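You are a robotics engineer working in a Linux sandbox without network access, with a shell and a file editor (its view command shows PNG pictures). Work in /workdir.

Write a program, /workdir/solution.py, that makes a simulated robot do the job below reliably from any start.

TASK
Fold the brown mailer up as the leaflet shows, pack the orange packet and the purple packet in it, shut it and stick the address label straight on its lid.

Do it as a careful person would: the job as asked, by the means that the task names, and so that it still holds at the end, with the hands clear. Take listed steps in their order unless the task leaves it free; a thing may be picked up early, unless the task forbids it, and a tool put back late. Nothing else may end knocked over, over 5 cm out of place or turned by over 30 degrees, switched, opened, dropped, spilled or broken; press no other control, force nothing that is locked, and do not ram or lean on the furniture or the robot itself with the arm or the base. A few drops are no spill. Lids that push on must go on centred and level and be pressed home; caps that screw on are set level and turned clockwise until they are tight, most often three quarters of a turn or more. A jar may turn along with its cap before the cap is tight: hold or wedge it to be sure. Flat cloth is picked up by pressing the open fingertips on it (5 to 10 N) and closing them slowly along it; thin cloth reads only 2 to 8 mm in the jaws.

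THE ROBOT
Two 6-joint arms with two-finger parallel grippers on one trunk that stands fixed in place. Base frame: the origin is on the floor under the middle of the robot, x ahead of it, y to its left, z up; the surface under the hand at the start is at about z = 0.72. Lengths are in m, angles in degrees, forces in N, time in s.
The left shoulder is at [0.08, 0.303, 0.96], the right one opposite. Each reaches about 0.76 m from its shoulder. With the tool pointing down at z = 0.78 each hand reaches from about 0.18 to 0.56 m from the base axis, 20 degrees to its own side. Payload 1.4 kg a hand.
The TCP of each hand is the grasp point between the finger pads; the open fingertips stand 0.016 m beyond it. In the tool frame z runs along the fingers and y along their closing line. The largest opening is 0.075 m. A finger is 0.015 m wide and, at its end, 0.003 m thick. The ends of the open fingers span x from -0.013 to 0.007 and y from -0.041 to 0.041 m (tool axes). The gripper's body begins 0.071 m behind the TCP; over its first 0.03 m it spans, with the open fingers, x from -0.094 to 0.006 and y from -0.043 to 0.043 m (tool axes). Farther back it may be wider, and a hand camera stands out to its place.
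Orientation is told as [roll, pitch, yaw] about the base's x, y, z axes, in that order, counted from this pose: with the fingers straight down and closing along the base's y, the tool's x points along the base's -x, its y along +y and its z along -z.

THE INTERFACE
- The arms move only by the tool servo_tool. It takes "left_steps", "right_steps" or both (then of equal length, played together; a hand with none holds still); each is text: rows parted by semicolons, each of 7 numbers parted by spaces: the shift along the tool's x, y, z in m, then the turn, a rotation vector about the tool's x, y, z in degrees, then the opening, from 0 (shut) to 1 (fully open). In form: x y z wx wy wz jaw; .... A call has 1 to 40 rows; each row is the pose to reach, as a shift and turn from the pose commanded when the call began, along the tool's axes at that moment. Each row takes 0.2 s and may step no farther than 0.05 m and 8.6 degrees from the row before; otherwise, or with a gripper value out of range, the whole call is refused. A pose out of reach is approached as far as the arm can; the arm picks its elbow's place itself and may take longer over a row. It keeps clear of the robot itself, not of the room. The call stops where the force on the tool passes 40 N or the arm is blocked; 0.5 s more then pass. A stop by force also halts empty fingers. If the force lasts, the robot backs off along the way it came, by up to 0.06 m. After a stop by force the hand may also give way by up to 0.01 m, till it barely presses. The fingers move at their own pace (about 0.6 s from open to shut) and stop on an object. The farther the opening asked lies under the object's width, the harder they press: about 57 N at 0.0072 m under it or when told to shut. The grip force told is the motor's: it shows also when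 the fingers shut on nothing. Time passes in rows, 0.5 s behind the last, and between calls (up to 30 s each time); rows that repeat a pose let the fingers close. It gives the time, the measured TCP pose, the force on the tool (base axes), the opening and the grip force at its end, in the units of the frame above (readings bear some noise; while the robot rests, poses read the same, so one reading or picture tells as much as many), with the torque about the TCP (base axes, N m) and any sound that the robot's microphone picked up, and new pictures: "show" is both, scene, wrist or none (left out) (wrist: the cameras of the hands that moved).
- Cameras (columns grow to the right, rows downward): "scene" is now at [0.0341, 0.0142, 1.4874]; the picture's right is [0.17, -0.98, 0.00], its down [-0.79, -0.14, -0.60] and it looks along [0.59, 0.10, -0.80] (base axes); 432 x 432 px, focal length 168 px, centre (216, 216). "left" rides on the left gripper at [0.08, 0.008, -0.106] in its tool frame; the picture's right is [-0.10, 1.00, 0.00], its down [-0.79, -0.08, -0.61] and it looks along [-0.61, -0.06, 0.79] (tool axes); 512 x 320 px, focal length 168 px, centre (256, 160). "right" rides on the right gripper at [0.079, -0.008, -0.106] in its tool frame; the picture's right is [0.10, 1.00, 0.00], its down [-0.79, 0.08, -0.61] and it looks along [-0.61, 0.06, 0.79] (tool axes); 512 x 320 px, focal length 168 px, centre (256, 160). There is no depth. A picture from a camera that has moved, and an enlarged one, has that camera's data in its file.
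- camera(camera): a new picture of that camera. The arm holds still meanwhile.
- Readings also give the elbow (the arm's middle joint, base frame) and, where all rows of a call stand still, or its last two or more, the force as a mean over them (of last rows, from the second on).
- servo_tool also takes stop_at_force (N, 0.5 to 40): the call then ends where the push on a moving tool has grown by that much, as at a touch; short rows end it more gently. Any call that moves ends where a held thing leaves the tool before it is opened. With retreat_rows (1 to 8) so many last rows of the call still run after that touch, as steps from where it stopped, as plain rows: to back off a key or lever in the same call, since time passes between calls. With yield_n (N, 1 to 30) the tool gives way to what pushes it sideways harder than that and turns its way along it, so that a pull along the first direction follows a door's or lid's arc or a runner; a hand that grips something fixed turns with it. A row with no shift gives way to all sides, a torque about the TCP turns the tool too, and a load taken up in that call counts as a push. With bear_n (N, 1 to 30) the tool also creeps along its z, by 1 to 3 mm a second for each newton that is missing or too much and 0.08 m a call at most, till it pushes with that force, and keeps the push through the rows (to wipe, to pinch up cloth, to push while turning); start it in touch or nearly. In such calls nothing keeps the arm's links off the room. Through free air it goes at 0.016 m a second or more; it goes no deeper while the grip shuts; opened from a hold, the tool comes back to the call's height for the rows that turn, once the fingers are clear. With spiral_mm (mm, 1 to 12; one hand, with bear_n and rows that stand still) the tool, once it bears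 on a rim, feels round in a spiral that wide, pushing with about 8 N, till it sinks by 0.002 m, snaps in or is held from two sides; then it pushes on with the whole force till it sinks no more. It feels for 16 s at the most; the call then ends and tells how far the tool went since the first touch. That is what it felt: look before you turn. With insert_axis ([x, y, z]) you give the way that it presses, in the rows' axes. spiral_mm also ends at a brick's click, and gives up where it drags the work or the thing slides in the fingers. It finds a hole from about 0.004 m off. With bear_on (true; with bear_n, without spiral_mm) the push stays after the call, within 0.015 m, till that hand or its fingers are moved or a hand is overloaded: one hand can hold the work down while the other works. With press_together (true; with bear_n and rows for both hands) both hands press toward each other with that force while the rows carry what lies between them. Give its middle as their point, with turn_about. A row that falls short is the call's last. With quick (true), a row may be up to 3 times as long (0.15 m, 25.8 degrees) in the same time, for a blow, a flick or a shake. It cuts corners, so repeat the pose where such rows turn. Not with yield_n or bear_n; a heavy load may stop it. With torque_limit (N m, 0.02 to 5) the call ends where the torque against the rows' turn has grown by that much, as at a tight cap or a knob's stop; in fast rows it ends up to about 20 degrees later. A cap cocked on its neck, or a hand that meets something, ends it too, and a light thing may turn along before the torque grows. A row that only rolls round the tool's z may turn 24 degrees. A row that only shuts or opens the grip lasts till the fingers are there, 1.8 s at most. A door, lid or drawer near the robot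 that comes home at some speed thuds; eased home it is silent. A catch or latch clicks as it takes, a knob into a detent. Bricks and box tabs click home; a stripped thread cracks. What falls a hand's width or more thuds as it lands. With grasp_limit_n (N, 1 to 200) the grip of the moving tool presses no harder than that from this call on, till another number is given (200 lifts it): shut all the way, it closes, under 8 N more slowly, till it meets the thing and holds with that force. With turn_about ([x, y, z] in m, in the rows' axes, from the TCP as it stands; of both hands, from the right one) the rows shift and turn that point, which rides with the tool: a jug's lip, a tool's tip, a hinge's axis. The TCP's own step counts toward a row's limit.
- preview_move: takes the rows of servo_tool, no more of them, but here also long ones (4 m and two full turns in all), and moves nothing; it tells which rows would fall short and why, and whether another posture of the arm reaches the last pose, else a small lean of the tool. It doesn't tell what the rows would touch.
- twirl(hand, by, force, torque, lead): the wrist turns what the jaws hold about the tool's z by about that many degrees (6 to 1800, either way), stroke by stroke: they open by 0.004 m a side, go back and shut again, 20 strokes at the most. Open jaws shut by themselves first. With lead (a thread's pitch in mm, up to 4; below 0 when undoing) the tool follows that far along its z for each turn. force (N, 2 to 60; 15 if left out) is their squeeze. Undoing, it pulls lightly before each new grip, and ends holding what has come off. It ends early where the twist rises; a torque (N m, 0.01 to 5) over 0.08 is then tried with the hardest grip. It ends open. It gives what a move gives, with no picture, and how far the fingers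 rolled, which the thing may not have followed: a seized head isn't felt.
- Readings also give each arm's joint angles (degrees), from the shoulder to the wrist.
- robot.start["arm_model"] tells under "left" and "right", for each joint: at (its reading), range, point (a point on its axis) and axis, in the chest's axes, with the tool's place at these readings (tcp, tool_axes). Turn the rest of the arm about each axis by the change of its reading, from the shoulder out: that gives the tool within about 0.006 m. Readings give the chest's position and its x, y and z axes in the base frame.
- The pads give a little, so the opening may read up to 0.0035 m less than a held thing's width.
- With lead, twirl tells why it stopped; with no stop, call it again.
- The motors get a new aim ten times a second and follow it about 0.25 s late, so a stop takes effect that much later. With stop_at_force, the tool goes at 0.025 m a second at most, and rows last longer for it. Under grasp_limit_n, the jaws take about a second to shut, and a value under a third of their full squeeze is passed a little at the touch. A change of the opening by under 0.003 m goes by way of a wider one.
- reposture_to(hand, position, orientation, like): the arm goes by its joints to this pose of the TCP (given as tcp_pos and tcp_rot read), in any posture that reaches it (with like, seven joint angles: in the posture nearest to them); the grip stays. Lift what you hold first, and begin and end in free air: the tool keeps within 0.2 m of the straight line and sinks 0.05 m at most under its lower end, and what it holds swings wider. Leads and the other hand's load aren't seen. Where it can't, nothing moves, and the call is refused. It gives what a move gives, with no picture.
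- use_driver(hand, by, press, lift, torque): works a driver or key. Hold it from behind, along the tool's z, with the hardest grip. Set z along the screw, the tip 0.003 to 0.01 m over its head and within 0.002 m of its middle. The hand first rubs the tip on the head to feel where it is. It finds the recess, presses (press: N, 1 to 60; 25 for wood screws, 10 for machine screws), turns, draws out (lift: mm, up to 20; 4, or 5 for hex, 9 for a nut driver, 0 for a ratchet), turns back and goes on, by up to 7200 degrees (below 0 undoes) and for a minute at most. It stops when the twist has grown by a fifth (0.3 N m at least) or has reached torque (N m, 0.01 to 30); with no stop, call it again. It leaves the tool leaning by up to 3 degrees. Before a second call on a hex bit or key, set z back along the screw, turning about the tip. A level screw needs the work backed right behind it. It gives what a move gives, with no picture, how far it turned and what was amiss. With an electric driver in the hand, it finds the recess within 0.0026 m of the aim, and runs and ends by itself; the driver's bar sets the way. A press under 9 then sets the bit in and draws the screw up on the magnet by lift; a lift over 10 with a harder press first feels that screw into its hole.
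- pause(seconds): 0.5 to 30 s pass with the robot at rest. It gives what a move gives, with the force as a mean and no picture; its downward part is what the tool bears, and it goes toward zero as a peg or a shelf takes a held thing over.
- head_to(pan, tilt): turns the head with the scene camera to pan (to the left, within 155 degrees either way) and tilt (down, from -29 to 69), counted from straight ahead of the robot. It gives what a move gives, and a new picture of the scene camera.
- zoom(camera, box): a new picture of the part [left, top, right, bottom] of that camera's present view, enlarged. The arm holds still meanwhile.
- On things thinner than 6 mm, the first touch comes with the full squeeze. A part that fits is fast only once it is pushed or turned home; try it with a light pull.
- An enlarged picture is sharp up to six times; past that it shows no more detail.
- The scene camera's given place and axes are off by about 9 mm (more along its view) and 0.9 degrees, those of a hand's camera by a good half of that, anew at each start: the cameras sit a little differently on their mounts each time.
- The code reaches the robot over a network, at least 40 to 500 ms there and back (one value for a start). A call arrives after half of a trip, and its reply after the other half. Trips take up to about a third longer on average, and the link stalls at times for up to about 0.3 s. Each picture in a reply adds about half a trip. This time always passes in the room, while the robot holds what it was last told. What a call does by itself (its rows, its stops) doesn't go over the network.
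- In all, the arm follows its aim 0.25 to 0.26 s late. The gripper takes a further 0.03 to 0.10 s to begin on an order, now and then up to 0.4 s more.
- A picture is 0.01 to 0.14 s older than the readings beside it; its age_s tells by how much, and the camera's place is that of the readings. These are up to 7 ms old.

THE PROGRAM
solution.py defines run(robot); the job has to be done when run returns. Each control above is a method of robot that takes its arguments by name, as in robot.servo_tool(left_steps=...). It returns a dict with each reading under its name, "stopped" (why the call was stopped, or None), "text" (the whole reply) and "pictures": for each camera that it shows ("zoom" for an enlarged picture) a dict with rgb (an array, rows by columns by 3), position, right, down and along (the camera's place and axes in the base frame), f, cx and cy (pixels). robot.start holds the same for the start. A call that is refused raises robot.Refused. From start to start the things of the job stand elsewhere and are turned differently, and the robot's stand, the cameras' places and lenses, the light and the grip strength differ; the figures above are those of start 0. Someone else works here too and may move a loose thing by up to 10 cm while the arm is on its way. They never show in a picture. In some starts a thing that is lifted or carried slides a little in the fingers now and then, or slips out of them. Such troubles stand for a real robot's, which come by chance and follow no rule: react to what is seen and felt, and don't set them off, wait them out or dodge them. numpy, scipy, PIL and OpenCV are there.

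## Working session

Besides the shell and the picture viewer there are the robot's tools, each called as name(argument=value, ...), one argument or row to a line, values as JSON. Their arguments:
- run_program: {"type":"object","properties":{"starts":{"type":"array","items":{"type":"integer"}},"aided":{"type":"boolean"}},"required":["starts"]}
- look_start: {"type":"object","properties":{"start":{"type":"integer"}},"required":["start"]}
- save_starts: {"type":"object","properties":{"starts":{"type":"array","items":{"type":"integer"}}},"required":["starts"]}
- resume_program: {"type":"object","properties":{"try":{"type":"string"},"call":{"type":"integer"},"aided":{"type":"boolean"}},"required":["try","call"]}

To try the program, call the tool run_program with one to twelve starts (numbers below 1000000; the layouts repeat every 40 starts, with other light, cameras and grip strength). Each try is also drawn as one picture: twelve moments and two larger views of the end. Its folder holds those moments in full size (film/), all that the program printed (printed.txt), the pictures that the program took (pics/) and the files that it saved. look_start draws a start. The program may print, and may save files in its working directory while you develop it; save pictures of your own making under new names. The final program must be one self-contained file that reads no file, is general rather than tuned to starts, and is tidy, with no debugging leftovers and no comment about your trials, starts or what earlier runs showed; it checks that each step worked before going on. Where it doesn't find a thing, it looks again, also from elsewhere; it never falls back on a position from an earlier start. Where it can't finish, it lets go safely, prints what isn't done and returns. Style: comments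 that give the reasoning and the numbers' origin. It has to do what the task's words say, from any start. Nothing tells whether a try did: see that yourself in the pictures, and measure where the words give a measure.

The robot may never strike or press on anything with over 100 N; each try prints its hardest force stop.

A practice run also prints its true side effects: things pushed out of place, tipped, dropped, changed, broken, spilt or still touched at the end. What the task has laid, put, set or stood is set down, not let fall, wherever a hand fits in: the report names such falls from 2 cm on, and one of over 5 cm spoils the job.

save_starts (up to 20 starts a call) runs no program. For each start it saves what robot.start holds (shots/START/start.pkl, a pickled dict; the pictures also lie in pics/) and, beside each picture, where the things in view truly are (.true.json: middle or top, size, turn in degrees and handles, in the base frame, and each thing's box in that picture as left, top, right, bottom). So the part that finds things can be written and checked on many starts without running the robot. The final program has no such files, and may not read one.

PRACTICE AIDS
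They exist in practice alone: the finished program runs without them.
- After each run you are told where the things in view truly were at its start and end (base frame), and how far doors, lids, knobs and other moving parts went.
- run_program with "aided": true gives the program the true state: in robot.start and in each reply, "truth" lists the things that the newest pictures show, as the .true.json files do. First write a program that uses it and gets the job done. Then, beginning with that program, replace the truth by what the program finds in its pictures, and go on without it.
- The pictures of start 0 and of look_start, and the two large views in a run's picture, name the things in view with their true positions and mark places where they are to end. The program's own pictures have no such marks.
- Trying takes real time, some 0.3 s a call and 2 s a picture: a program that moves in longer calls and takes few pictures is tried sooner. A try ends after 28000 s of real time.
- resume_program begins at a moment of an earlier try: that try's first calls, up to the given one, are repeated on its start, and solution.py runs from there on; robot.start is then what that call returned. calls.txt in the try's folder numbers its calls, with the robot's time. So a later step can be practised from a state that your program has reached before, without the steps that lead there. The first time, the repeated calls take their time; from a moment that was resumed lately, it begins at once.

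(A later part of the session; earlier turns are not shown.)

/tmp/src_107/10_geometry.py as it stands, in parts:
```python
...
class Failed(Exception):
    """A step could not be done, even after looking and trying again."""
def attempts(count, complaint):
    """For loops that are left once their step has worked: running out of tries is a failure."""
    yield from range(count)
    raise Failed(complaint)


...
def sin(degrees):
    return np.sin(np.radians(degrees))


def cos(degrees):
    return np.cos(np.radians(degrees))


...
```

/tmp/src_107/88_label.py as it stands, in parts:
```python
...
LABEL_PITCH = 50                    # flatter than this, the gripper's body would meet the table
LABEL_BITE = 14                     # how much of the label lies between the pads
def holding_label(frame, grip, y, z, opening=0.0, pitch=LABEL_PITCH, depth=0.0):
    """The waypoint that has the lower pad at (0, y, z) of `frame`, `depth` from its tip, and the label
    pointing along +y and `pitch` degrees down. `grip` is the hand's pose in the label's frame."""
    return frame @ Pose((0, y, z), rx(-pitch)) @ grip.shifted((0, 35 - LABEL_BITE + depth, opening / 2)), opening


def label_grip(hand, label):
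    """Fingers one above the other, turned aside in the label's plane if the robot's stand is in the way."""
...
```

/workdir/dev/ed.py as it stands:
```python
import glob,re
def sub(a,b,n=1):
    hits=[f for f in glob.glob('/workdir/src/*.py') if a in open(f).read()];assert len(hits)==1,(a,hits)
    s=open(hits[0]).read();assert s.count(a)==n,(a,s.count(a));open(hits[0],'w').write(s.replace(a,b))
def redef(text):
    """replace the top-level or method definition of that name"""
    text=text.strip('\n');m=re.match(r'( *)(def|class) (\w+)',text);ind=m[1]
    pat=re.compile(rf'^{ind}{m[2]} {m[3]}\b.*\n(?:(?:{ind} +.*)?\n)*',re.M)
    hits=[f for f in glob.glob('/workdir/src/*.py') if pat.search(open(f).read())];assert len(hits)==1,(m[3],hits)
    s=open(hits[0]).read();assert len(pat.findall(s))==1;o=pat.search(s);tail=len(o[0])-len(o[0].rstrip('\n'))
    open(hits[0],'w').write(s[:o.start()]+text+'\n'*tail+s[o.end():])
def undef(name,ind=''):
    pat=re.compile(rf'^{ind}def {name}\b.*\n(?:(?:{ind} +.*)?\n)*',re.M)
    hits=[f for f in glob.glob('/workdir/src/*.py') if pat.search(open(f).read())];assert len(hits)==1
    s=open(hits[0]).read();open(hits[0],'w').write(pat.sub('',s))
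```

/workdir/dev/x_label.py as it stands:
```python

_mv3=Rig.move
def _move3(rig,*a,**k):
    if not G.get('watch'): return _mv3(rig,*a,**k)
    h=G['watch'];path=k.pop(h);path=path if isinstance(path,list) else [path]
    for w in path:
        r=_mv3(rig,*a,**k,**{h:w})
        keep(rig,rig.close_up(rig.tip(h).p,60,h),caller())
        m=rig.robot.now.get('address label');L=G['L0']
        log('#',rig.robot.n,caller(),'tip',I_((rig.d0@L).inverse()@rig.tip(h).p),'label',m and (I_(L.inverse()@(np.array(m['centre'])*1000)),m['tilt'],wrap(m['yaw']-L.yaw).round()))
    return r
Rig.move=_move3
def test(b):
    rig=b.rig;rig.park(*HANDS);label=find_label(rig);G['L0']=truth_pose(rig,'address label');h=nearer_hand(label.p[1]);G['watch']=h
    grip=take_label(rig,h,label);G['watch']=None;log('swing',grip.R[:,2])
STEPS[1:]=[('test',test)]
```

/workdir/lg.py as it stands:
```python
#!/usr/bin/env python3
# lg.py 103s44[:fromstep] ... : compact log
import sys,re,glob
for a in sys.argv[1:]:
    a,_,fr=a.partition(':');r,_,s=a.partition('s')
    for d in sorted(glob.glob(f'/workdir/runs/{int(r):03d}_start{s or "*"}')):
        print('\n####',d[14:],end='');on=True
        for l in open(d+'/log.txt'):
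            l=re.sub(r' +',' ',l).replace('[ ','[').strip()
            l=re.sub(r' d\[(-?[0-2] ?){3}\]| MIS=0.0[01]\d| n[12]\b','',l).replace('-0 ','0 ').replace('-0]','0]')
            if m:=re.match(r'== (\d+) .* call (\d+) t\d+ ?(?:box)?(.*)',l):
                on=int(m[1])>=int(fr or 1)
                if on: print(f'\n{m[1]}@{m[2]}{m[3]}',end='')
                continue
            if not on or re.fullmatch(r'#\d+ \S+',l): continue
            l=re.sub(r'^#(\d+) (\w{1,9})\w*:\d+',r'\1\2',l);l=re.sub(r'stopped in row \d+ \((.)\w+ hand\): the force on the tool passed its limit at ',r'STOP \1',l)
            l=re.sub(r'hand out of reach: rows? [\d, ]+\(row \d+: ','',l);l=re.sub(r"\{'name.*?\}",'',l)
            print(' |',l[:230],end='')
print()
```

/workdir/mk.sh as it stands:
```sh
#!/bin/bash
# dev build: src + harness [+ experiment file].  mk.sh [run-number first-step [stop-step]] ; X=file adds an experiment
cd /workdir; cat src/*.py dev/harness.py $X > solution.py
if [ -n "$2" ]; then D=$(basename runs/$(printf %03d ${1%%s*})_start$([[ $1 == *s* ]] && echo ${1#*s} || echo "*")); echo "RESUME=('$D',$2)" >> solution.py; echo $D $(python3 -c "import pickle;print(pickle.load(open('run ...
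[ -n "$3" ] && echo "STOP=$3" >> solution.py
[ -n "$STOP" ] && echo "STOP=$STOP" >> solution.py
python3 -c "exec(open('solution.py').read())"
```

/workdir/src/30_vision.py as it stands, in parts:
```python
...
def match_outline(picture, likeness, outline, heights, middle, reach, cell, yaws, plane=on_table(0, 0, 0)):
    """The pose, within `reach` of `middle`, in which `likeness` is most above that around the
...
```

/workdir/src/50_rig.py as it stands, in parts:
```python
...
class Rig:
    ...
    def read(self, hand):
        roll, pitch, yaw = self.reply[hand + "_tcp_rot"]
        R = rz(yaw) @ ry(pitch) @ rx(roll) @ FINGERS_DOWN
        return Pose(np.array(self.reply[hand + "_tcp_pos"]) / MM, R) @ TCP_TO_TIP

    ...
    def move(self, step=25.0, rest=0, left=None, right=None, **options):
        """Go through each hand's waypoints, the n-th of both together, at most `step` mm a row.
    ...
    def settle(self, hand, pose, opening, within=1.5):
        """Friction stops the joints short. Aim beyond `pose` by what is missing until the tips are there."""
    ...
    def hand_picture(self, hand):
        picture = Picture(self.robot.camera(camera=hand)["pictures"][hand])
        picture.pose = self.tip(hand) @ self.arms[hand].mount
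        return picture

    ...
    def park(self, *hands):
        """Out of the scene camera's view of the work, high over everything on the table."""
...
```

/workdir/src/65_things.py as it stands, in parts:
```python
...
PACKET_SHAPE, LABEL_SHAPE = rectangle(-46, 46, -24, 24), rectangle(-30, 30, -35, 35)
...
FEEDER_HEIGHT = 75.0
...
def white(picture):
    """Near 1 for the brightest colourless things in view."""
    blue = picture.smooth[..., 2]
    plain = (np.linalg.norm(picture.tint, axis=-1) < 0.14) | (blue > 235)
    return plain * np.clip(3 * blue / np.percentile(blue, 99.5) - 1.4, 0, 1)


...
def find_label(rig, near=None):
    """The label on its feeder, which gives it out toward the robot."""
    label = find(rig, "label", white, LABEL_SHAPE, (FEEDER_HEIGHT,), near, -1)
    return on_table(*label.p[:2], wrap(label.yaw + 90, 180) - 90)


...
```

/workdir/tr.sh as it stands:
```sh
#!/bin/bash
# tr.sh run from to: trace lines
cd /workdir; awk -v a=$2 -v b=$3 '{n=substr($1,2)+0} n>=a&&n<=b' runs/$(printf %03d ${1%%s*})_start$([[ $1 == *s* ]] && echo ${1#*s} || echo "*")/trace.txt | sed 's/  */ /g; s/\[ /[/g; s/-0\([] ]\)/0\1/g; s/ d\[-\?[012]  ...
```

View /tmp/m.png

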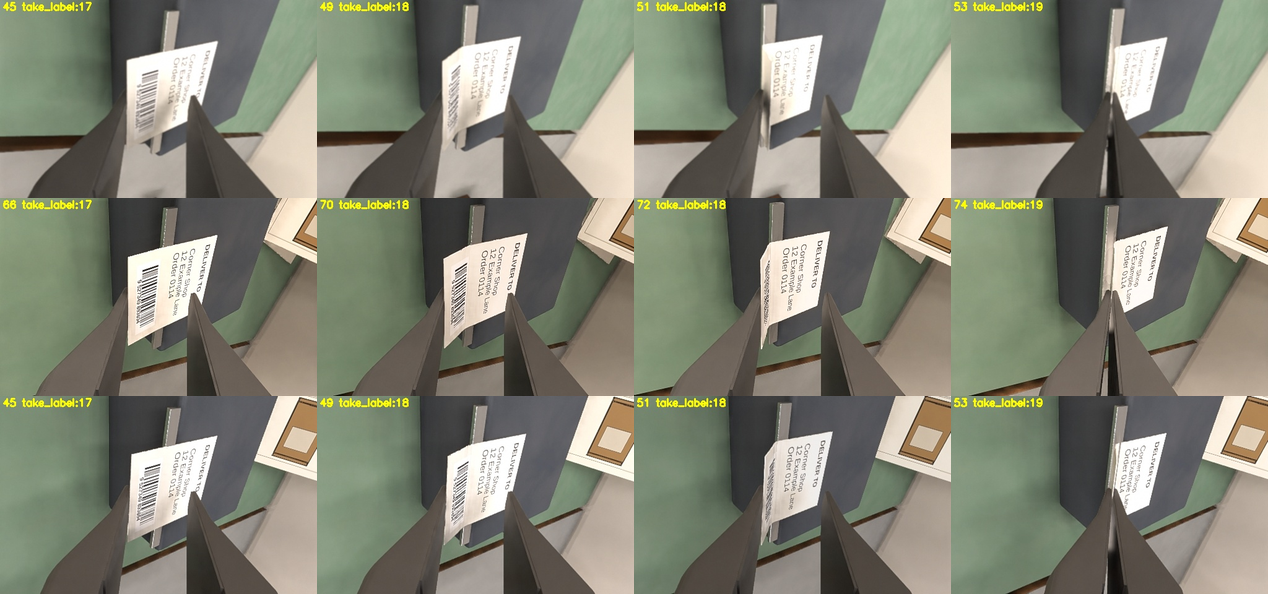

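```bash
cd /workdir; python3 - <<'E'
exec(open('dev/ed.py').read())
redef('''
def take_label(rig, hand, label):
    """The label's free end stands 21 mm out from the feeder. The lower finger bends it up, so that
    the hand can grip it from above, and the hand peels the rest off the backing."""
    def under_edge(y, z, opening=44):
        return holding_label(label, grip, y - 35, FEEDER_HEIGHT + z, opening, depth=LABEL_BITE)

    for _ in attempts(4, "the label does not stay where it was seen"):
        label = find_label(rig, label)
        grip = label_grip(hand, label)
        rig.move(25, **{hand: under_edge(-22, 60)})
        picture = rig.hand_picture(hand)
        label, contrast = match_outline(picture, white(picture), LABEL_SHAPE, (FEEDER_HEIGHT,), label.p, (10, 10), 0.7,
                                        label.yaw + np.arange(-5, 6))
        if contrast > 0.6:
            break
        rig.park(hand)
    if rig.move(20, stop_at_force=25, **{hand: under_edge(-22, -8)}):
        raise Failed("the label's end does not stand free")
    rig.settle(hand, *under_edge(0, -8))
    # Pushed edge on, the label would shoot off. So the finger rises before it follows the edge's arc.
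    y, z = 21 * (1 - cos(LABEL_PITCH)), 21 * sin(LABEL_PITCH)
    rig.move(5, **{hand: [under_edge(0, 11), under_edge(y, z)]})
    rig.move(3, rest=3, **{hand: under_edge(y, z, 0)})
    rig.move(5, **{hand: [under_edge(y + on, z + up, 0) for on, up in ((5, 15), (12, 30), (15, 50), (15, 80))]})
    return grip
''')
E
sed -i 's/h=G\[.watch.\];path=k.pop(h);path=path if isinstance(path,list) else \[path\]/h=G["watch"];path=[k.pop(h)]/' dev/x_label.py; X=dev/x_label.py ./mk.sh; grep -n "def match_outline" -A28 src/*.py | cut -d- -f3-
```

```text
src/30_vision.py:90:def match_outline(picture, likeness, outline, heights, middle, reach, cell, yaws, plane=on_table(0, 0, 0)):
    """The pose, within `reach` of `middle`, in which `likeness` is most above that around the
    outline, and by how much. A solid thing fills its outline at each of its `heights`."""
    half = int((np.linalg.norm(outline, axis=1).max() + 14) / cell)
    xs, ys = (at + cell * np.arange(-half - int(by / cell), half + int(by / cell) + 1) for at, by in zip(middle, reach))
    view = np.min([picture.from_above(likeness.astype(np.float32), plane, xs, ys, z) for z in heights], 0)
    band = np.ones((int(12 / cell) | 1,) * 2)
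    view = cv2.morphologyEx(view, cv2.MORPH_CLOSE, band)        # wipes out print
    best = (-np.inf,)
    for yaw in yaws:
        shape = np.zeros((2 * half + 1,) * 2, np.float32)
        cv2.fillPoly(shape, [np.rint(16 * (outline @ rz(yaw)[:2, :2].T / cell + half)).astype(np.int32)], 1, shift=4)
        ring = cv2.dilate(shape, band, iterations=2) - shape
        contrast = cv2.matchTemplate(view, shape / shape.sum() - ring / ring.sum(), cv2.TM_CCORR)
        _, score, _, (column, row) = cv2.minMaxLoc(contrast)
        best = max(best, (score, xs[column + half], ys[row + half], yaw))
    score, x, y, yaw = best
    return plane @ Pose((x, y, 0), rz(yaw)), score


def points_along(lines, spacing, inset=0.0):
    """Points on polylines, kept `inset` from each corner, and the lines' directions there."""
    points, directions = [], []
    for line in lines:
        for a, b in zip(np.array(line, float), np.array(line[1:], float)):
            length = np.linalg.norm(b - a)
            if length > 2 * inset:
                for s in np.linspace(inset, length - inset, max(2, int(length / spacing))):
                    points.append(a + (b - a) * s / length)
```

run_program(
  starts=[45,46,53,57,73,66],
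  aided=true,
)

```text
start 45: the program ran to its end; ended at 61 s after 52 calls; force stops 0; side effects: ord label is still touched; picture: runs/132_start45/film.png
truly, at the start (base frame, m): brown mailer middle [0.425, 0.038, 0.721], turned -88.0 degrees; orange packet middle [0.342, 0.403, 0.728], turned 167.0 degrees; brown mailer inside top [0.429, 0.038, 0.723], turned -88.0 degrees; purple packet middle [0.547, 0.319, 0.728], turned 10.0 degrees; address label middle [0.346, -0.329, 0.795], turned -65.0 degrees; brown mailer right front ear middle [0.35, -0.067, 0.721], turned to -0.0 degrees (shut 90.0, open 0.0); brown mailer front wall middle [0.346, 0.035, 0.721], turned to 0.0 degrees (shut 90.0, open 0.0); brown mailer left front ear middle [0.343, 0.138, 0.721], turned to -0.0 degrees (shut 90.0, open 0.0); brown mailer right outer wall middle [0.429, -0.073, 0.721], turned to -0.0 degrees (shut 90.0, open 0.0); brown mailer left inner wall middle [0.42, 0.21, 0.721], turned to 0.0 degrees (shut 90.0, open 0.0); brown mailer right wall top middle [0.43, -0.104, 0.721], turned to 0.0 degrees (shut 90.0, open 0.0); brown mailer left wall top middle [0.421, 0.18, 0.721], turned to 0.0 degrees (shut 90.0, open 0.0); brown mailer left outer wall middle [0.422, 0.149, 0.721], turned to -0.0 degrees (shut 90.0, open 0.0); brown mailer right inner wall middle [0.431, -0.134, 0.721], turned to 0.0 degrees (shut 90.0, open 0.0); brown mailer left back ear middle [0.501, 0.143, 0.721], turned to 0.0 degrees (shut 90.0, open 0.0); brown mailer right back ear middle [0.507, -0.062, 0.721], turned to 0.0 degrees (shut 90.0, open 0.0)
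truly, at the end (base frame, m): brown mailer middle [0.425, 0.038, 0.721], turned -88.0 degrees; orange packet middle [0.342, 0.403, 0.728], turned 167.0 degrees; brown mailer inside top [0.429, 0.038, 0.723], turned -88.0 degrees; purple packet middle [0.547, 0.319, 0.728], turned 10.0 degrees; address label middle [0.353, -0.325, 0.866], turned -65.0 degrees; label feeder middle [0.389, -0.309, 0.757], turned -65.0 degrees; brown mailer right inner wall middle [0.431, -0.134, 0.721], turned to 0.0 degrees (shut 90.0, open 0.0); side guide middle [0.4, -0.56, 0.728], turned -90.0 degrees; die spring middle [0.31, -0.584, 0.73], turned -90.0 degrees; brown mailer right wall top middle [0.43, -0.104, 0.721], turned to 0.0 degrees (shut 90.0, open 0.0); brown mailer right front ear middle [0.35, -0.067, 0.721], turned to -0.0 degrees (shut 90.0, open 0.0); brown mailer right outer wall middle [0.429, -0.073, 0.721], turned to -0.0 degrees (shut 90.0, open 0.0); side guide middle [0.4, -0.61, 0.728], turned -90.0 degrees; feed block middle [0.505, -0.575, 0.738], turned -90.0 degrees; die spring middle [0.31, -0.636, 0.73], turned -90.0 degrees; wooden hub middle [0.34, 0.715, 0.746], turned -118.0 degrees
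truly, parts that move: brown mailer right front ear turns from 90 (shut) to 0 (open) degrees: -0 at the start, -0 to -0 on the way, -0 at the end; brown mailer front wall turns from 90 (shut) to 0 (open) degrees: 0 at the start, 0 to 0 on the way, 0 at the end; brown mailer left front ear turns from 90 (shut) to 0 (open) degrees: -0 at the start, -0 to -0 on the way, -0 at the end; brown mailer right outer wall turns from 90 (shut) to 0 (open) degrees: -0 at the start, -0 to -0 on the way, -0 at the end; brown mailer left inner wall turns from 90 (shut) to 0 (open) degrees: 0 at the start, 0 to 0 on the way, 0 at the end; brown mailer right wall top turns from 90 (shut) to 0 (open) degrees: 0 at the start, 0 to 0 on the way, 0 at the end; brown mailer left wall top turns from 90 (shut) to 0 (open) degrees: 0 at the start, 0 to 0 on the way, 0 at the end; brown mailer left outer wall turns from 90 (shut) to 0 (open) degrees: -0 at the start, -0 to -0 on the way, -0 at the end

start 46: the program ran to its end; ended at 68 s after 54 calls; force stops 0; side effects: ord label is still touched; picture: runs/132_start46/film.png
truly, at the start (base frame, m): brown mailer middle [0.409, 0.051, 0.721], turned 177.0 degrees; orange packet middle [0.338, 0.323, 0.728], turned 137.0 degrees; brown mailer inside top [0.409, 0.047, 0.723], turned 177.0 degrees; purple packet middle [0.56, 0.264, 0.728], turned 38.0 degrees; address label middle [0.495, -0.254, 0.795], turned -83.0 degrees; brown mailer right back ear middle [0.302, -0.022, 0.721], turned to 0.0 degrees (shut 90.0, open 0.0); brown mailer right lid wing middle [0.309, -0.103, 0.721], turned to 0.0 degrees (shut 90.0, open 0.0); brown mailer right wall top middle [0.267, 0.058, 0.721], turned to -0.0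 degrees (shut 90.0, open 0.0); brown mailer right outer wall middle [0.298, 0.057, 0.721], turned to -0.0 degrees (shut 90.0, open 0.0); brown mailer right inner wall middle [0.237, 0.06, 0.721], turned to -0.0 degrees (shut 90.0, open 0.0); brown mailer back wall middle [0.405, -0.029, 0.721], turned to -0.0 degrees (shut 90.0, open 0.0); brown mailer lid middle [0.401, -0.107, 0.721], turned to -0.0 degrees (shut 90.0, open 0.0); pin cap middle [0.33, 0.635, 0.738], turned -47.0 degrees; brown mailer tuck flap middle [0.397, -0.182, 0.721], turned to -0.0 degrees (shut 90.0, open 0.0); brown mailer right front ear middle [0.31, 0.135, 0.721], turned to -0.0 degrees (shut 90.0, open 0.0); axle cap middle [0.395, 0.634, 0.742], turned 81.0 degrees
truly, at the end (base frame, m): brown mailer middle [0.409, 0.051, 0.721], turned 177.0 degrees; orange packet middle [0.338, 0.323, 0.728], turned 137.0 degrees; brown mailer inside top [0.409, 0.047, 0.723], turned 177.0 degrees; purple packet middle [0.56, 0.264, 0.728], turned 38.0 degrees; address label middle [0.503, -0.254, 0.864], turned -83.0 degrees; label feeder middle [0.543, -0.249, 0.757], turned -83.0 degrees; brown mailer tuck flap middle [0.397, -0.182, 0.721], turned to -0.0 degrees (shut 90.0, open 0.0); brown mailer left lid wing middle [0.493, -0.112, 0.721], turned to 0.0 degrees (shut 90.0, open 0.0); brown mailer lid middle [0.401, -0.107, 0.721], turned to -0.0 degrees (shut 90.0, open 0.0); brown mailer left back ear middle [0.508, -0.033, 0.721], turned to 0.0 degrees (shut 90.0, open 0.0); brown mailer right lid wing middle [0.309, -0.103, 0.721], turned to 0.0 degrees (shut 90.0, open 0.0); brown mailer back wall middle [0.405, -0.029, 0.721], turned to -0.0 degrees (shut 90.0, open 0.0); pin cap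 middle [0.33, 0.635, 0.738], turned -47.0 degrees; brown mailer right back ear middle [0.302, -0.022, 0.721], turned to 0.0 degrees (shut 90.0, open 0.0); brown mailer left outer wall middle [0.52, 0.046, 0.721], turned to -0.0 degrees (shut 90.0, open 0.0); brown mailer left wall top middle [0.551, 0.044, 0.721], turned to 0.0 degrees (shut 90.0, open 0.0)
truly, parts that move: brown mailer right back ear turns from 90 (shut) to 0 (open) degrees: 0 at the start, 0 to 0 on the way, 0 at the end; brown mailer right lid wing turns from 90 (shut) to 0 (open) degrees: 0 at the start, 0 to 0 on the way, 0 at the end; brown mailer right wall top turns from 90 (shut) to 0 (open) degrees: -0 at the start, -0 to -0 on the way, -0 at the end; brown mailer right outer wall turns from 90 (shut) to 0 (open) degrees: -0 at the start, -0 to -0 on the way, -0 at the end; brown mailer right inner wall turns from 90 (shut) to 0 (open) degrees: -0 at the start, -0 to -0 on the way, -0 at the end; brown mailer back wall turns from 90 (shut) to 0 (open) degrees: -0 at the start, -0 to -0 on the way, -0 at the end; brown mailer lid turns from 90 (shut) to 0 (open) degrees: -0 at the start, -0 to -0 on the way, -0 at the end; brown mailer tuck flap turns from 90 (shut) to 0 (open) degrees: -0 at the start, -0 to -0 on the way, -0 at the end

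start 53: the program ran to its end; ended at 80 s after 54 calls; force stops 0; side effects: ord label is still touched; picture: runs/132_start53/film.png
truly, at the start (base frame, m): brown mailer middle [0.344, -0.01, 0.721], turned -70.0 degrees; orange packet middle [0.4, 0.353, 0.728], turned -8.0 degrees; brown mailer inside top [0.347, -0.009, 0.723], turned -70.0 degrees; purple packet middle [0.435, 0.238, 0.728], turned -112.0 degrees; address label middle [0.508, -0.332, 0.795], turned -69.0 degrees; brown mailer left back ear middle [0.383, 0.113, 0.721], turned to 0.0 degrees (shut 90.0, open 0.0); brown mailer left inner wall middle [0.286, 0.152, 0.721], turned to 0.0 degrees (shut 90.0, open 0.0); brown mailer left wall top middle [0.296, 0.124, 0.721], turned to 0.0 degrees (shut 90.0, open 0.0); brown mailer left outer wall middle [0.306, 0.095, 0.721], turned to -0.0 degrees (shut 90.0, open 0.0); brown mailer left lid wing middle [0.463, 0.13, 0.721], turned to 0.0 degrees (shut 90.0, open 0.0); brown mailer right front ear middle [0.304, -0.133, 0.721], turned to -0.0 degrees (shut 90.0, open 0.0); brown mailer right outer wall middle [0.381, -0.115, 0.721], turned to -0.0 degrees (shut 90.0, open 0.0); brown mailer front wall middle [0.269, -0.037, 0.721], turned to 0.0 degrees (shut 90.0, open 0.0); brown mailer right wall top middle [0.391, -0.144, 0.721], turned to 0.0 degrees (shut 90.0, open 0.0); brown mailer left front ear middle [0.235, 0.06, 0.721], turned to -0.0 degrees (shut 90.0, open 0.0); brown mailer right inner wall middle [0.401, -0.172, 0.721], turned to 0.0 degrees (shut 90.0, open 0.0)
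truly, at the end (base frame, m): brown mailer middle [0.344, -0.01, 0.721], turned -70.0 degrees; orange packet middle [0.4, 0.353, 0.728], turned -8.0 degrees; brown mailer inside top [0.347, -0.009, 0.723], turned -70.0 degrees; purple packet middle [0.435, 0.238, 0.728], turned -112.0 degrees; address label middle [0.515, -0.33, 0.866], turned -69.0 degrees; label feeder middle [0.553, -0.315, 0.757], turned -69.0 degrees; pin cap middle [0.28, 0.535, 0.738], turned -47.0 degrees; brown mailer right inner wall middle [0.401, -0.172, 0.721], turned to 0.0 degrees (shut 90.0, open 0.0); axle cap middle [0.345, 0.534, 0.742], turned 81.0 degrees; brown mailer right wall top middle [0.391, -0.144, 0.721], turned to 0.0 degrees (shut 90.0, open 0.0); wooden hub middle [0.29, 0.615, 0.746], turned -118.0 degrees; brown mailer right outer wall middle [0.381, -0.115, 0.721], turned to -0.0 degrees (shut 90.0, open 0.0); brown mailer right back ear middle [0.452, -0.08, 0.721], turned to 0.0 degrees (shut 90.0, open 0.0); bobbin cradle middle [0.365, 0.58, 0.73], turned -90.0 degrees; paper bobbin middle [0.42, 0.61, 0.777], turned -118.0 degrees; brown mailer right front ear middle [0.304, -0.133, 0.721], turned to -0.0 degrees (shut 90.0, open 0.0)
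truly, parts that move: brown mailer left back ear turns from 90 (shut) to 0 (open) degrees: 0 at the start, 0 to 0 on the way, 0 at the end; brown mailer left inner wall turns from 90 (shut) to 0 (open) degrees: 0 at the start, 0 to 0 on the way, 0 at the end; brown mailer left wall top turns from 90 (shut) to 0 (open) degrees: 0 at the start, 0 to 0 on the way, 0 at the end; brown mailer left outer wall turns from 90 (shut) to 0 (open) degrees: -0 at the start, -0 to -0 on the way, -0 at the end; brown mailer left lid wing turns from 90 (shut) to 0 (open) degrees: 0 at the start, 0 to 0 on the way, 0 at the end; brown mailer right front ear turns from 90 (shut) to 0 (open) degrees: -0 at the start, -0 to -0 on the way, -0 at the end; brown mailer right outer wall turns from 90 (shut) to 0 (open) degrees: -0 at the start, -0 to -0 on the way, -0 at the end; brown mailer front wall turns from 90 (shut) to 0 (open) degrees: 0 at the start, 0 to 0 on the way, 0 at the end

start 57: the program ran to its end; ended at 69 s after 54 calls; force stops 0; side effects: ord label is still touched; picture: runs/132_start57/film.png
truly, at the start (base frame, m): brown mailer middle [0.335, -0.021, 0.721], turned -108.0 degrees; orange packet middle [0.264, 0.206, 0.728], turned 83.0 degrees; brown mailer inside top [0.338, -0.022, 0.723], turned -108.0 degrees; purple packet middle [0.362, 0.287, 0.728], turned -130.0 degrees; address label middle [0.292, -0.333, 0.795], turned -57.0 degrees; brown mailer right outer wall middle [0.301, -0.127, 0.721], turned to -0.0 degrees (shut 90.0, open 0.0); brown mailer right wall top middle [0.291, -0.156, 0.721], turned to 0.0 degrees (shut 90.0, open 0.0); brown mailer right inner wall middle [0.282, -0.185, 0.721], turned to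 0.0 degrees (shut 90.0, open 0.0); brown mailer right back ear middle [0.378, -0.143, 0.721], turned to 0.0 degrees (shut 90.0, open 0.0); brown mailer right front ear middle [0.228, -0.095, 0.721], turned to -0.0 degrees (shut 90.0, open 0.0); brown mailer left front ear middle [0.291, 0.101, 0.721], turned to -0.0 degrees (shut 90.0, open 0.0); brown mailer back wall middle [0.411, -0.045, 0.721], turned to -0.0 degrees (shut 90.0, open 0.0); brown mailer front wall middle [0.259, 0.003, 0.721], turned to 0.0 degrees (shut 90.0, open 0.0); label feeder middle [0.332, -0.306, 0.757], turned -57.0 degrees; brown mailer left wall top middle [0.378, 0.114, 0.721], turned to 0.0 degrees (shut 90.0, open 0.0); brown mailer left outer wall middle [0.368, 0.085, 0.721], turned to -0.0 degrees (shut 90.0, open 0.0)
truly, at the end (base frame, m): brown mailer middle [0.335, -0.021, 0.721], turned -108.0 degrees; orange packet middle [0.264, 0.206, 0.728], turned 83.0 degrees; brown mailer inside top [0.338, -0.022, 0.723], turned -108.0 degrees; purple packet middle [0.362, 0.287, 0.728], turned -130.0 degrees; address label middle [0.298, -0.329, 0.864], turned -57.0 degrees; label feeder middle [0.332, -0.306, 0.757], turned -57.0 degrees; brown mailer right inner wall middle [0.282, -0.185, 0.721], turned to 0.0 degrees (shut 90.0, open 0.0); brown mailer right wall top middle [0.291, -0.156, 0.721], turned to 0.0 degrees (shut 90.0, open 0.0); axle cap middle [0.295, 0.584, 0.742], turned 81.0 degrees; brown mailer right outer wall middle [0.301, -0.127, 0.721], turned to -0.0 degrees (shut 90.0, open 0.0); brown mailer right back ear middle [0.378, -0.143, 0.721], turned to 0.0 degrees (shut 90.0, open 0.0); brown mailer right front ear middle [0.228, -0.095, 0.721], turned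 to -0.0 degrees (shut 90.0, open 0.0); paper bobbin middle [0.37, 0.66, 0.777], turned -118.0 degrees; brown mailer right lid wing middle [0.458, -0.157, 0.721], turned to 0.0 degrees (shut 90.0, open 0.0); side guide middle [0.3, -0.61, 0.728], turned -90.0 degrees; bobbin cradle middle [0.315, 0.63, 0.73], turned -90.0 degrees
truly, parts that move: brown mailer right outer wall turns from 90 (shut) to 0 (open) degrees: -0 at the start, -0 to -0 on the way, -0 at the end; brown mailer right wall top turns from 90 (shut) to 0 (open) degrees: 0 at the start, 0 to 0 on the way, 0 at the end; brown mailer right inner wall turns from 90 (shut) to 0 (open) degrees: 0 at the start, 0 to 0 on the way, 0 at the end; brown mailer right back ear turns from 90 (shut) to 0 (open) degrees: 0 at the start, 0 to 0 on the way, 0 at the end; brown mailer right front ear turns from 90 (shut) to 0 (open) degrees: -0 at the start, -0 to -0 on the way, -0 at the end; brown mailer left front ear turns from 90 (shut) to 0 (open) degrees: -0 at the start, -0 to -0 on the way, -0 at the end; brown mailer back wall turns from 90 (shut) to 0 (open) degrees: -0 at the start, -0 to -0 on the way, -0 at the end; brown mailer front wall turns from 90 (shut) to 0 (open) degrees: 0 at the start, 0 to 0 on the way, 0 at the end

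start 73: the program ran to its end; ended at 62 s after 54 calls; force stops 0; side effects: ord label is still touched; picture: runs/132_start73/film.png
truly, at the start (base frame, m): brown mailer middle [0.355, -0.185, 0.721], turned 34.0 degrees; orange packet middle [0.398, 0.129, 0.728], turned 166.0 degrees; brown mailer inside top [0.353, -0.182, 0.723], turned 34.0 degrees; purple packet middle [0.557, 0.116, 0.728], turned -31.0 degrees; address label middle [0.36, -0.419, 0.795], turned -95.0 degrees; axle cap middle [0.345, 0.484, 0.742], turned 81.0 degrees; paper bobbin middle [0.42, 0.56, 0.777], turned -118.0 degrees; pin cap middle [0.28, 0.485, 0.738], turned -47.0 degrees; bobbin cradle middle [0.365, 0.53, 0.73], turned -90.0 degrees; wooden hub middle [0.29, 0.565, 0.746], turned -118.0 degrees; brown mailer left outer wall middle [0.263, -0.247, 0.721], turned to -0.0 degrees (shut 90.0, open 0.0); brown mailer left front ear middle [0.314, -0.308, 0.721], turned to -0.0 degrees (shut 90.0, open 0.0); brown mailer left wall top middle [0.238, -0.264, 0.721], turned to 0.0 degrees (shut 90.0, open 0.0); brown mailer left inner wall middle [0.212, -0.281, 0.721], turned to 0.0 degrees (shut 90.0, open 0.0); brown mailer front wall middle [0.4, -0.252, 0.721], turned to 0.0 degrees (shut 90.0, open 0.0); brown mailer left back ear middle [0.226, -0.177, 0.721], turned to 0.0 degrees (shut 90.0, open 0.0)
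truly, at the end (base frame, m): brown mailer middle [0.355, -0.185, 0.721], turned 34.0 degrees; orange packet middle [0.398, 0.129, 0.728], turned 166.0 degrees; brown mailer inside top [0.353, -0.182, 0.723], turned 34.0 degrees; purple packet middle [0.557, 0.116, 0.728], turned -31.0 degrees; address label middle [0.366, -0.419, 0.865], turned -95.0 degrees; label feeder middle [0.408, -0.423, 0.757], turned -95.0 degrees; brown mailer left front ear middle [0.314, -0.308, 0.721], turned to -0.0 degrees (shut 90.0, open 0.0); pin cap middle [0.28, 0.485, 0.738], turned -47.0 degrees; brown mailer front wall middle [0.4, -0.252, 0.721], turned to 0.0 degrees (shut 90.0, open 0.0); wooden hub middle [0.29, 0.565, 0.746], turned -118.0 degrees; brown mailer left wall top middle [0.238, -0.264, 0.721], turned to 0.0 degrees (shut 90.0, open 0.0); axle cap middle [0.345, 0.484, 0.742], turned 81.0 degrees; brown mailer left outer wall middle [0.263, -0.247, 0.721], turned to -0.0 degrees (shut 90.0, open 0.0); brown mailer left inner wall middle [0.212, -0.281, 0.721], turned to 0.0 degrees (shut 90.0, open 0.0); bobbin cradle middle [0.365, 0.53, 0.73], turned -90.0 degrees; paper bobbin middle [0.42, 0.56, 0.777], turned -118.0 degrees
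truly, parts that move: brown mailer left outer wall turns from 90 (shut) to 0 (open) degrees: -0 at the start, -0 to -0 on the way, -0 at the end; brown mailer left front ear turns from 90 (shut) to 0 (open) degrees: -0 at the start, -0 to -0 on the way, -0 at the end; brown mailer left wall top turns from 90 (shut) to 0 (open) degrees: 0 at the start, 0 to 0 on the way, 0 at the end; brown mailer left inner wall turns from 90 (shut) to 0 (open) degrees: 0 at the start, 0 to 0 on the way, 0 at the end; brown mailer front wall turns from 90 (shut) to 0 (open) degrees: 0 at the start, 0 to 0 on the way, 0 at the end; brown mailer left back ear turns from 90 (shut) to 0 (open) degrees: 0 at the start, 0 to 0 on the way, 0 at the end; brown mailer lid turns from 90 (shut) to 0 (open) degrees: -0 at the start, -0 to -0 on the way, -0 at the end; brown mailer back wall turns from 90 (shut) to 0 (open) degrees: -0 at the start, -0 to -0 on the way, -0 at the end

start 66: the program ran to its end; ended at 96 s after 54 calls; force stops 0; side effects: ord label is still touched; picture: runs/132_start66/film.png
truly, at the start (base frame, m): brown mailer middle [0.487, 0.09, 0.721], turned 57.0 degrees; orange packet middle [0.573, 0.487, 0.728], turned -154.0 degrees; brown mailer inside top [0.484, 0.092, 0.723], turned 57.0 degrees; purple packet middle [0.446, 0.356, 0.728], turned 130.0 degrees; address label middle [0.558, -0.204, 0.795], turned -104.0 degrees; brown mailer left inner wall middle [0.394, -0.055, 0.721], turned to 0.0 degrees (shut 90.0, open 0.0); brown mailer left back ear middle [0.366, 0.046, 0.721], turned to 0.0 degrees (shut 90.0, open 0.0); brown mailer left wall top middle [0.41, -0.029, 0.721], turned to 0.0 degrees (shut 90.0, open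 0.0); brown mailer left lid wing middle [0.304, 0.099, 0.721], turned to 0.0 degrees (shut 90.0, open 0.0); brown mailer left outer wall middle [0.427, -0.003, 0.721], turned to -0.0 degrees (shut 90.0, open 0.0); brown mailer tuck flap middle [0.292, 0.217, 0.721], turned to -0.0 degrees (shut 90.0, open 0.0); brown mailer lid middle [0.354, 0.176, 0.721], turned to -0.0 degrees (shut 90.0, open 0.0); brown mailer right lid wing middle [0.404, 0.253, 0.721], turned to 0.0 degrees (shut 90.0, open 0.0); brown mailer back wall middle [0.42, 0.133, 0.721], turned to -0.0 degrees (shut 90.0, open 0.0); brown mailer left front ear middle [0.497, -0.039, 0.721], turned to -0.0 degrees (shut 90.0, open 0.0); brown mailer right back ear middle [0.477, 0.219, 0.721], turned to 0.0 degrees (shut 90.0, open 0.0)
truly, at the end (base frame, m): brown mailer middle [0.487, 0.09, 0.721], turned 57.0 degrees; orange packet middle [0.573, 0.487, 0.728], turned -154.0 degrees; brown mailer inside top [0.484, 0.092, 0.723], turned 57.0 degrees; purple packet middle [0.446, 0.356, 0.728], turned 130.0 degrees; address label middle [0.567, -0.204, 0.864], turned -104.0 degrees; label feeder middle [0.605, -0.215, 0.757], turned -104.0 degrees; brown mailer left front ear middle [0.497, -0.039, 0.721], turned to -0.0 degrees (shut 90.0, open 0.0); brown mailer left inner wall middle [0.394, -0.055, 0.721], turned to 0.0 degrees (shut 90.0, open 0.0); brown mailer left wall top middle [0.41, -0.029, 0.721], turned to 0.0 degrees (shut 90.0, open 0.0); brown mailer left outer wall middle [0.427, -0.003, 0.721], turned to -0.0 degrees (shut 90.0, open 0.0); brown mailer front wall middle [0.554, 0.046, 0.721], turned to 0.0 degrees (shut 90.0, open 0.0); brown mailer tuck flap middle [0.292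, 0.217, 0.721], turned to -0.0 degrees (shut 90.0, open 0.0); brown mailer left back ear middle [0.366, 0.046, 0.721], turned to 0.0 degrees (shut 90.0, open 0.0); feed block middle [0.555, -0.525, 0.738], turned -90.0 degrees; side guide middle [0.45, -0.51, 0.728], turned -90.0 degrees; brown mailer right lid wing middle [0.404, 0.253, 0.721], turned to 0.0 degrees (shut 90.0, open 0.0)
truly, parts that move: brown mailer left inner wall turns from 90 (shut) to 0 (open) degrees: 0 at the start, 0 to 0 on the way, 0 at the end; brown mailer left back ear turns from 90 (shut) to 0 (open) degrees: 0 at the start, 0 to 0 on the way, 0 at the end; brown mailer left wall top turns from 90 (shut) to 0 (open) degrees: 0 at the start, 0 to 0 on the way, 0 at the end; brown mailer left lid wing turns from 90 (shut) to 0 (open) degrees: 0 at the start, 0 to 0 on the way, 0 at the end; brown mailer left outer wall turns from 90 (shut) to 0 (open) degrees: -0 at the start, -0 to -0 on the way, -0 at the end; brown mailer tuck flap turns from 90 (shut) to 0 (open) degrees: -0 at the start, -0 to -0 on the way, -0 at the end; brown mailer lid turns from 90 (shut) to 0 (open) degrees: -0 at the start, -0 to -0 on the way, -0 at the end; brown mailer right lid wing turns from 90 (shut) to 0 (open) degrees: 0 at the start, 0 to 0 on the way, 0 at the end
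```

```bash
cd /workdir; N=$(ls runs | tail -1 | cut -c1-3); for d in runs/${N}_*; do echo $d; grep -E "^# |swing|match take|!|EXC" $d/log.txt | sed 's/np.float64//' | cut -c1-110; done
```

```text
runs/132_start45
# 40 take_label:9 tip [ -2 -31 137] label ('[ 0  0 75]', 0, (0.0))
#41 match take_label:11 [ 328 -336] -67 c0.87 d[-2 -4 -0]
# 43 take_label:16 tip [ -2 -35  71] label ('[ 0  0 75]', 0, (0.0))
# 45 take_label:18 tip [ -3 -12  71] label ('[ 0  0 75]', 0, (0.0))
# 47 take_label:21 tip [-2 -5 95] label ('[-1  4 84]', 0, (0.0))
# 49 take_label:22 tip [ -3 -21  82] label ('[ 0  4 85]', 0, (0.0))
# 51 take_label:23 tip [ -2  -6 160] label ('[ -1   8 146]', 52, (0.0))
swing [0. 1. 0.]
runs/132_start46
# 40 take_label:9 tip [ -2 -32 139] label ('[ 0  0 75]', 0, (0.0))
#41 match take_label:11 [ 490 -252] -84 c0.94 d[0 -4 -1]
# 43 take_label:16 tip [ -2 -34  71] label ('[ 0  0 75]', 0, (0.0))
# 45 take_label:18 tip [ -1 -11  72] label ('[ 0  0 75]', 0, (0.0))
# 47 take_label:18 tip [  0 -13  70] label ('[ 0  0 75]', 0, (0.0))
# 49 take_label:21 tip [ 0 -7 95] label ('[ 0  3 83]', 0, (0.0))
# 51 take_label:22 tip [ -1 -22  81] label ('[ 0  3 84]', 0, (0.0))
# 53 take_label:23 tip [  1  -7 159] label ('[  1   8 144]', 52, (0.0))
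swing [0. 1. 0.]
runs/132_start53
# 40 take_label:9 tip [ -5 -30 140] label ('[ 0  0 75]', 0, (0.0))
#41 match take_label:11 [ 502 -354] -71 c0.92 d[-1 -1 1]
# 43 take_label:16 tip [  1 -32  71] label ('[ 0  0 75]', 0, (0.0))
# 45 take_label:18 tip [ -1 -10  73] label ('[ 0  0 75]', 0, (0.0))
# 47 take_label:18 tip [ -1 -11  71] label ('[ 0  0 75]', 0, (0.0))
# 49 take_label:21 tip [ 0 -3 95] label ('[ 0  3 84]', 0, (0.0))
# 51 take_label:22 tip [ -1 -20  80] label ('[ 0  3 84]', 0, (0.0))
# 53 take_label:23 tip [ -1  -6 160] label ('[  1   7 146]', 52, (0.0))
swing [0. 1. 0.]
runs/132_start57
# 40 take_label:9 tip [ -3 -32 140] label ('[ 0  0 75]', 0, (0.0))
#41 match take_label:11 [ 296 -323] -56 c0.86 d[-7 -7 -1]
# 43 take_label:16 tip [ -8 -39  71] label ('[ 0  0 75]', 0, (0.0))
# 45 take_label:18 tip [ -8 -18  70] label ('[ 0  0 75]', 0, (0.0))
# 47 take_label:18 tip [ -7 -17  70] label ('[ 0  0 75]', 0, (0.0))
# 49 take_label:21 tip [ -7 -10  93] label ('[-1  3 83]', 0, (0.0))
# 51 take_label:22 tip [ -7 -25  81] label ('[ 0  4 84]', 1, (0.0))
# 53 take_label:23 tip [ -7 -11 159] label ('[  0   7 144]', 52, (0.0))
swing [-0.5  0.9  0. ]
runs/132_start66
# 40 take_label:9 tip [ -1 -34 138] label ('[ 0  0 75]', 0, (0.0))
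#41 match take_label:11 [ 556 -207] -105 c0.87 d[0 -6 -1]
# 43 take_label:16 tip [ -1 -38  71] label ('[ 0  0 75]', 0, (0.0))
# 45 take_label:18 tip [ -1 -14  71] label ('[ 0  0 75]', 0, (0.0))
# 47 take_label:18 tip [  0 -14  71] label ('[ 0  0 75]', 0, (0.0))
# 49 take_label:21 tip [ 0 -8 94] label ('[ 0  3 84]', 0, (0.0))
# 51 take_label:22 tip [ -1 -25  81] label ('[-1  4 84]', 0, (1.0))
# 53 take_label:23 tip [  0  -9 159] label ('[ -2   9 144]', 52, (0.0))
swing [-0.3  0.9  0. ]
runs/132_start73
# 40 take_label:9 tip [ -1 -32 138] label ('[ 0  0 75]', 0, (0.0))
#41 match take_label:11 [ 348 -428] -97 c0.91 d[3 -1 -0]
# 43 take_label:16 tip [  3 -33  70] label ('[ 0  0 75]', 0, (0.0))
# 45 take_label:18 tip [  2 -11  71] label ('[ 0  0 75]', 0, (0.0))
# 47 take_label:18 tip [ 4 -9 71] label ('[ 0  0 75]', 0, (0.0))
# 49 take_label:21 tip [ 3 -3 94] label ('[ 0  3 83]', 0, (0.0))
# 51 take_label:22 tip [  4 -18  81] label ('[ 0  5 85]', 1, (0.0))
# 53 take_label:23 tip [  2  -5 161] label ('[ -1   6 145]', 52, (0.0))
swing [-0.2  1.   0. ]
```

```bash
cd /workdir; ./lg.py 130s57:2 | cut -c1-900; ./tr.sh 130s57 90 128 | cut -c1-150; ./lg.py 130s43:10 | cut -c1-700; sed -n 1,95p src/76_sides.py
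```

```text
#### 130_start57
2@90 [318 58] -91 | ! 92 pinch_up:10 left the arm would meet the robot's body; short by 0.003 m and 1.0 degrees) | 98raise_fro F=8. | 105raise_fro mv[1 6 -1] F=12. | 112raise_fro mv[0 5 -1] F=20. | ! 119 draw_front_wall_up:10 left the arm would meet the robot's body; short by 0.006 m and 0.0 degrees) | 130raise_fro mv[1 4 0] F=25. | 140square_up mv[2 5 -1] | ! 147 draw_front_wall_up:10 left the arm would meet the robot's body; short by 0.008 m and 0.0 degrees) | EXC Failed('the front wall does not stay up') ['raise_front_wall:for attempt in attempts(16, "the front w', 'attempts:raise Failed(complaint)']
#91 pinch_up:9 |l [51 -80 9] e[1 -1 0] F[0 -1 2] w74.1
#92 pinch_up:10 |l [52 -81 1] e[0 0 0] F[0 2 27] w73.6
#93 pinch_up:11 |l [54 -81 -3] e[0 1 1] F[-2 -5 30] w61.7
#94 pinch_up:15 F=33 |l [53 -77 14] e[8 -24 11] F[0 -3 20] w55.1
#95 pinch_up:16 F=9 |l [52 -83 14] e[2 -4 -4] F[-3 3 -3] w74.4
#96 pinch_up:17 |l [113 -83 56] e[4 -4 -5] F[-3 4 -3] w74.4
#99 pinch_up:9 |l [50 -80 11] e[0 -1 1] F[0 -1 2] w74.4
#100 pinch_up:10 |l [50 -82 0] e[-4 4 5] F[-1 2 21] w74.3
#101 pinch_up:11 |l [51 -77 0] e[-3 4 3] F[-1 -4 14] w64.0
#102 pinch_up:15 d[1 -6 1] F=15 |l [51 -65 14] e[7 -20 14] F[-3 1 4] w44.4
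#103 pinch_up:16 d[1 -6 1] F=13 |l [51 -79 20] e[1 -1 0] F[-2 4 -2] w73.7
#104 pinch_up:17 d[1 -6 1] |l [111 -80 62] e[1 -2 0] F[-3 1 -3] w73.7
#106 pinch_up:9 |l [51 -80 12] e[1 -1 2] F[0 1 3] w73.7
#107 pinch_up:10 |l [51 -81 0] e[-3 5 5] F[-1 1 20] w73.8
#108 pinch_up:11 |l [51 -78 1] e[-2 4 4] F[0 -4 15] w61.6
#109 pinch_up:15 d[1 -4 1] F=48 |l [53 -69 16] e[8 -24 16] F[-2 -4 9] w49.7
#110 pinch_up:16 d[1 -4 1] F=21 |l [50 -79 20] e[0 -1 0] F[-3 4 -2] w74.0
#111 pinch_up:17 d[1 -4 1] |l [111 -80 63] e[1 -1 1] F[-2 3 -1] w74.0
#113 raise_front_wall:13 |r [47 49 91] e[1 1 3] F[4 -5 1] w63.3
#115 raise_front_wall:13 |r [45 48 14] e[-1 0 2] F[2 0 3] w63.3
#116 raise_front_wall:13 |r [48 46 1] e[-25 17 23] F[7 -1 27] w63.3
#118 draw_front_wall_up:9 |l [20 -118 21] e[1 1 1] F[2 -2 1] H28
#119 draw_front_wall_up:10 |l [20 -118 21] e[0 0 0] F[2 -1 2] H28
#120 draw_front_wall_up:12 |l [170 -36 119] e[0 -1 -1] F[-1 -3 -1] H29
#123 raise_front_wall:7 |r [168 -34 120] e[-2 1 0] F[-3 3 -1] w63.3
#124 pinch_up:9 |l [50 -79 12] e[0 0 2] F[0 -1 3] w73.9
#125 pinch_up:10 |l [51 -80 0] e[-2 6 5] F[-1 -4 22] w73.4
#126 pinch_up:11 |l [51 -77 1] e[-2 5 4] F[-3 -1 12] w58.5
#127 pinch_up:15 F=58 |l [51 -70 15] e[7 -24 16] F[1 -6 10] w46.9
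#128 pinch_up:16 d[1 -3 0] F=26 |l [51 -78 19] e[0 0 -1] F[-2 4 -2] w73.9

#### 130_start43
10@368 [383 30] -89 | 371has_moved Lt=82. | 416raise_sid Ri=4 | EXC Failed('the right side wall does not come up') ['raise_side:for _ in attempts(5, f"the {hand} side w', 'attempts:raise Failed(complaint)']
# -------------------------------------------------------------- side walls

def side_panel(outer, bend):
    """The inner wall's pose; `bend` is that of the two creases at the wall's top together."""
    top = min(0.8 * bend, 80)
    return folded("inner", {"outer": outer, "top": top, "inner": bend - top})


def lift_inner_wall(bench, hand):
    """Push on the flat side's free edge and carry it up in an arc. With 5 to 8 N that breaks the top
    crease; less would break the outer one, and more the inner one. Returns whether it has."""
    def on_edge(outer, bend, clear=0.0, force=0.0, up=0.0):
        axes = stance(90, np.interp(outer + bend, (0, 12, 50), (3, 2, -22)), -23)
        return placed(side_panel(outer, bend) @ (197.7 + clear, -10, 0) + (level + up) * Z, axes, flank(1, 0)), 0, -force * X

    level = 0.0
    for attempt in range(4):
        bench.go({hand: [on_edge(0, 0, 8, up=z) for z in (50, 7)]})
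        bench.go({hand: [on_edge(0, 0, 8, up=-3 - level)]}, 2)
        level += bench.tip(hand).p[2] - on_edge(0, 0)[0].p[2] - 0.2 * attempt
        bench.go({hand: [on_edge(0, 0, 8)] + [on_edge(0, 0, -2, 7, up) for up in (0, 0, -2)]}, 6)
        if bench.tip(hand).p[0] < 190:
            continue
        # At first the tip reaches no lower than the card, and would soon slip off it. After a short
        # lift the edge stays 2 mm above the table, and the tip gets a hold that lasts.
        bench.go({hand: [on_edge(1, 6, 0, 7), on_edge(1, 4, 0, 4), on_edge(1, 3, 0, 1), on_edge(1, 2, 5), on_edge(0, 0, 6, up=-1),
                         on_edge(0, 0, 5), on_edge(0, 0, -2, 7), on_edge(0, 0, -2, 7)]}, 5)
        bench.go({hand: [on_edge(o, b, 0, f) for o, b, f in ((2, 8, 7), (6, 20, 7), (8, 30, 7), (8, 45, 7), (8, 58, 5))]}, 8, rest=10)
        # A tip that has slipped off the edge has run on to where it was aimed.
        held = np.linalg.norm(bench.rig.tip(hand).p - bench.rig.aim(hand).p) > 5
        bench.go({hand: [on_edge(8, 58, 15)]})
        if held:
            return True
    bench.go({hand: [ASIDE]})
    return False


def carry_side_up(bench, hand):
    """Take the lifted inner wall in the jaws, and pull the outer wall upright by it."""
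    def astride(bend, depth, opening, clear=0.0):
        """The outer finger's pad on the free edge, `depth` up from its tip."""
        return placed(side_panel(0, bend) @ (197.7 + clear, -10, 0), stance(90, 0, -24), (0, -opening / 2, -depth)), opening

    def gripping(outer, bend, depth=23):
        axes = stance(90, 90 - outer - bend, np.interp(outer, (0, 45, 90), (-24, -31, -34)))
        return placed(side_panel(outer, bend) @ (197.7, -10, CARD / 2), axes, (0, 0, -depth))

    end = gripping(0, 90, 20)
    bench.go({hand: [astride(40, 0, 50, 25), astride(18, 14, 70, 10)]})
    bench.go({hand: [(*astride(b, 14, w), -2 * X) for b, w in ((18, 66), (32, 60), (46, 50), (60, 40), (75, 26))]
              + [astride(90, 20, 10)]}, 8)
    bench.go({hand: [end]}, rest=3)
    if bench.rig.width(hand) > 1:
        bench.go({hand: [(gripping(o, 90 - 0.88 * o), 0, 3 * np.array((-sin(o), 0, cos(o))))
                         for o in range(15, 91, 15)]}, 8, rest=15)
        end = gripping(45, 45)
        bench.go({hand: [gripping(68, 32), end]}, 12)
    bench.go({hand: [(end, 20), (end, 20), (end.shifted(35 * Z), 20), ASIDE.shifted(20 * Z)]}, 12)


def raise_side(bench, hand):
    hold_floor(bench, OTHER[hand])
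    side = bench.side(hand)
    for _ in attempts(5, f"the {hand} side wall does not come up"):
        if side["outer"] > 28:
            break
        if side["top"] + side["inner"] > 18 or lift_inner_wall(bench, hand):
            carry_side_up(bench, hand)
        side = bench.look(hand, {"outer": 48, "top": 36, "inner": 3})


def right_walls(bench, hand):
    """The side only rolls over ears that stand level, and only past a wing that is behind it."""
    def at_front(y, z):
        return Pose((68, y, z), stance(180, 35, -12))

    def behind_wing(x, y, z):
        return placed((x, y, z), stance(85, 12, -8), front_edge(0))

    def at_wing(y):
        return placed((108, y, 130), stance(150, 20, -35), flank(-1, 0))

    high = ASIDE.shifted(20 * Z)
    for attempt in range(4):
        side = bench.side(hand)
        wing = folded("wing", side) @ (108, 180, CARD)
        if side["front"] < 85 - attempt:
            bench.go({hand: [at_front(-95, 110), at_front(-95, 42)]})
            bench.go({hand: [(at_front(-56, 42), 0, 2 * Y)] * 2 + [at_front(-95, 42)]}, 8)
            bench.go({hand: [at_front(-95, 110), high]})
        elif side["back"] > 83 and wing[1] > 51:
            break
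        if side["back"] <= 83:
            far = wing[1] + 22
            bench.go({hand: [behind_wing(150, 40, 175), behind_wing(86, far, 175), behind_wing(86, far, 118)]})
```

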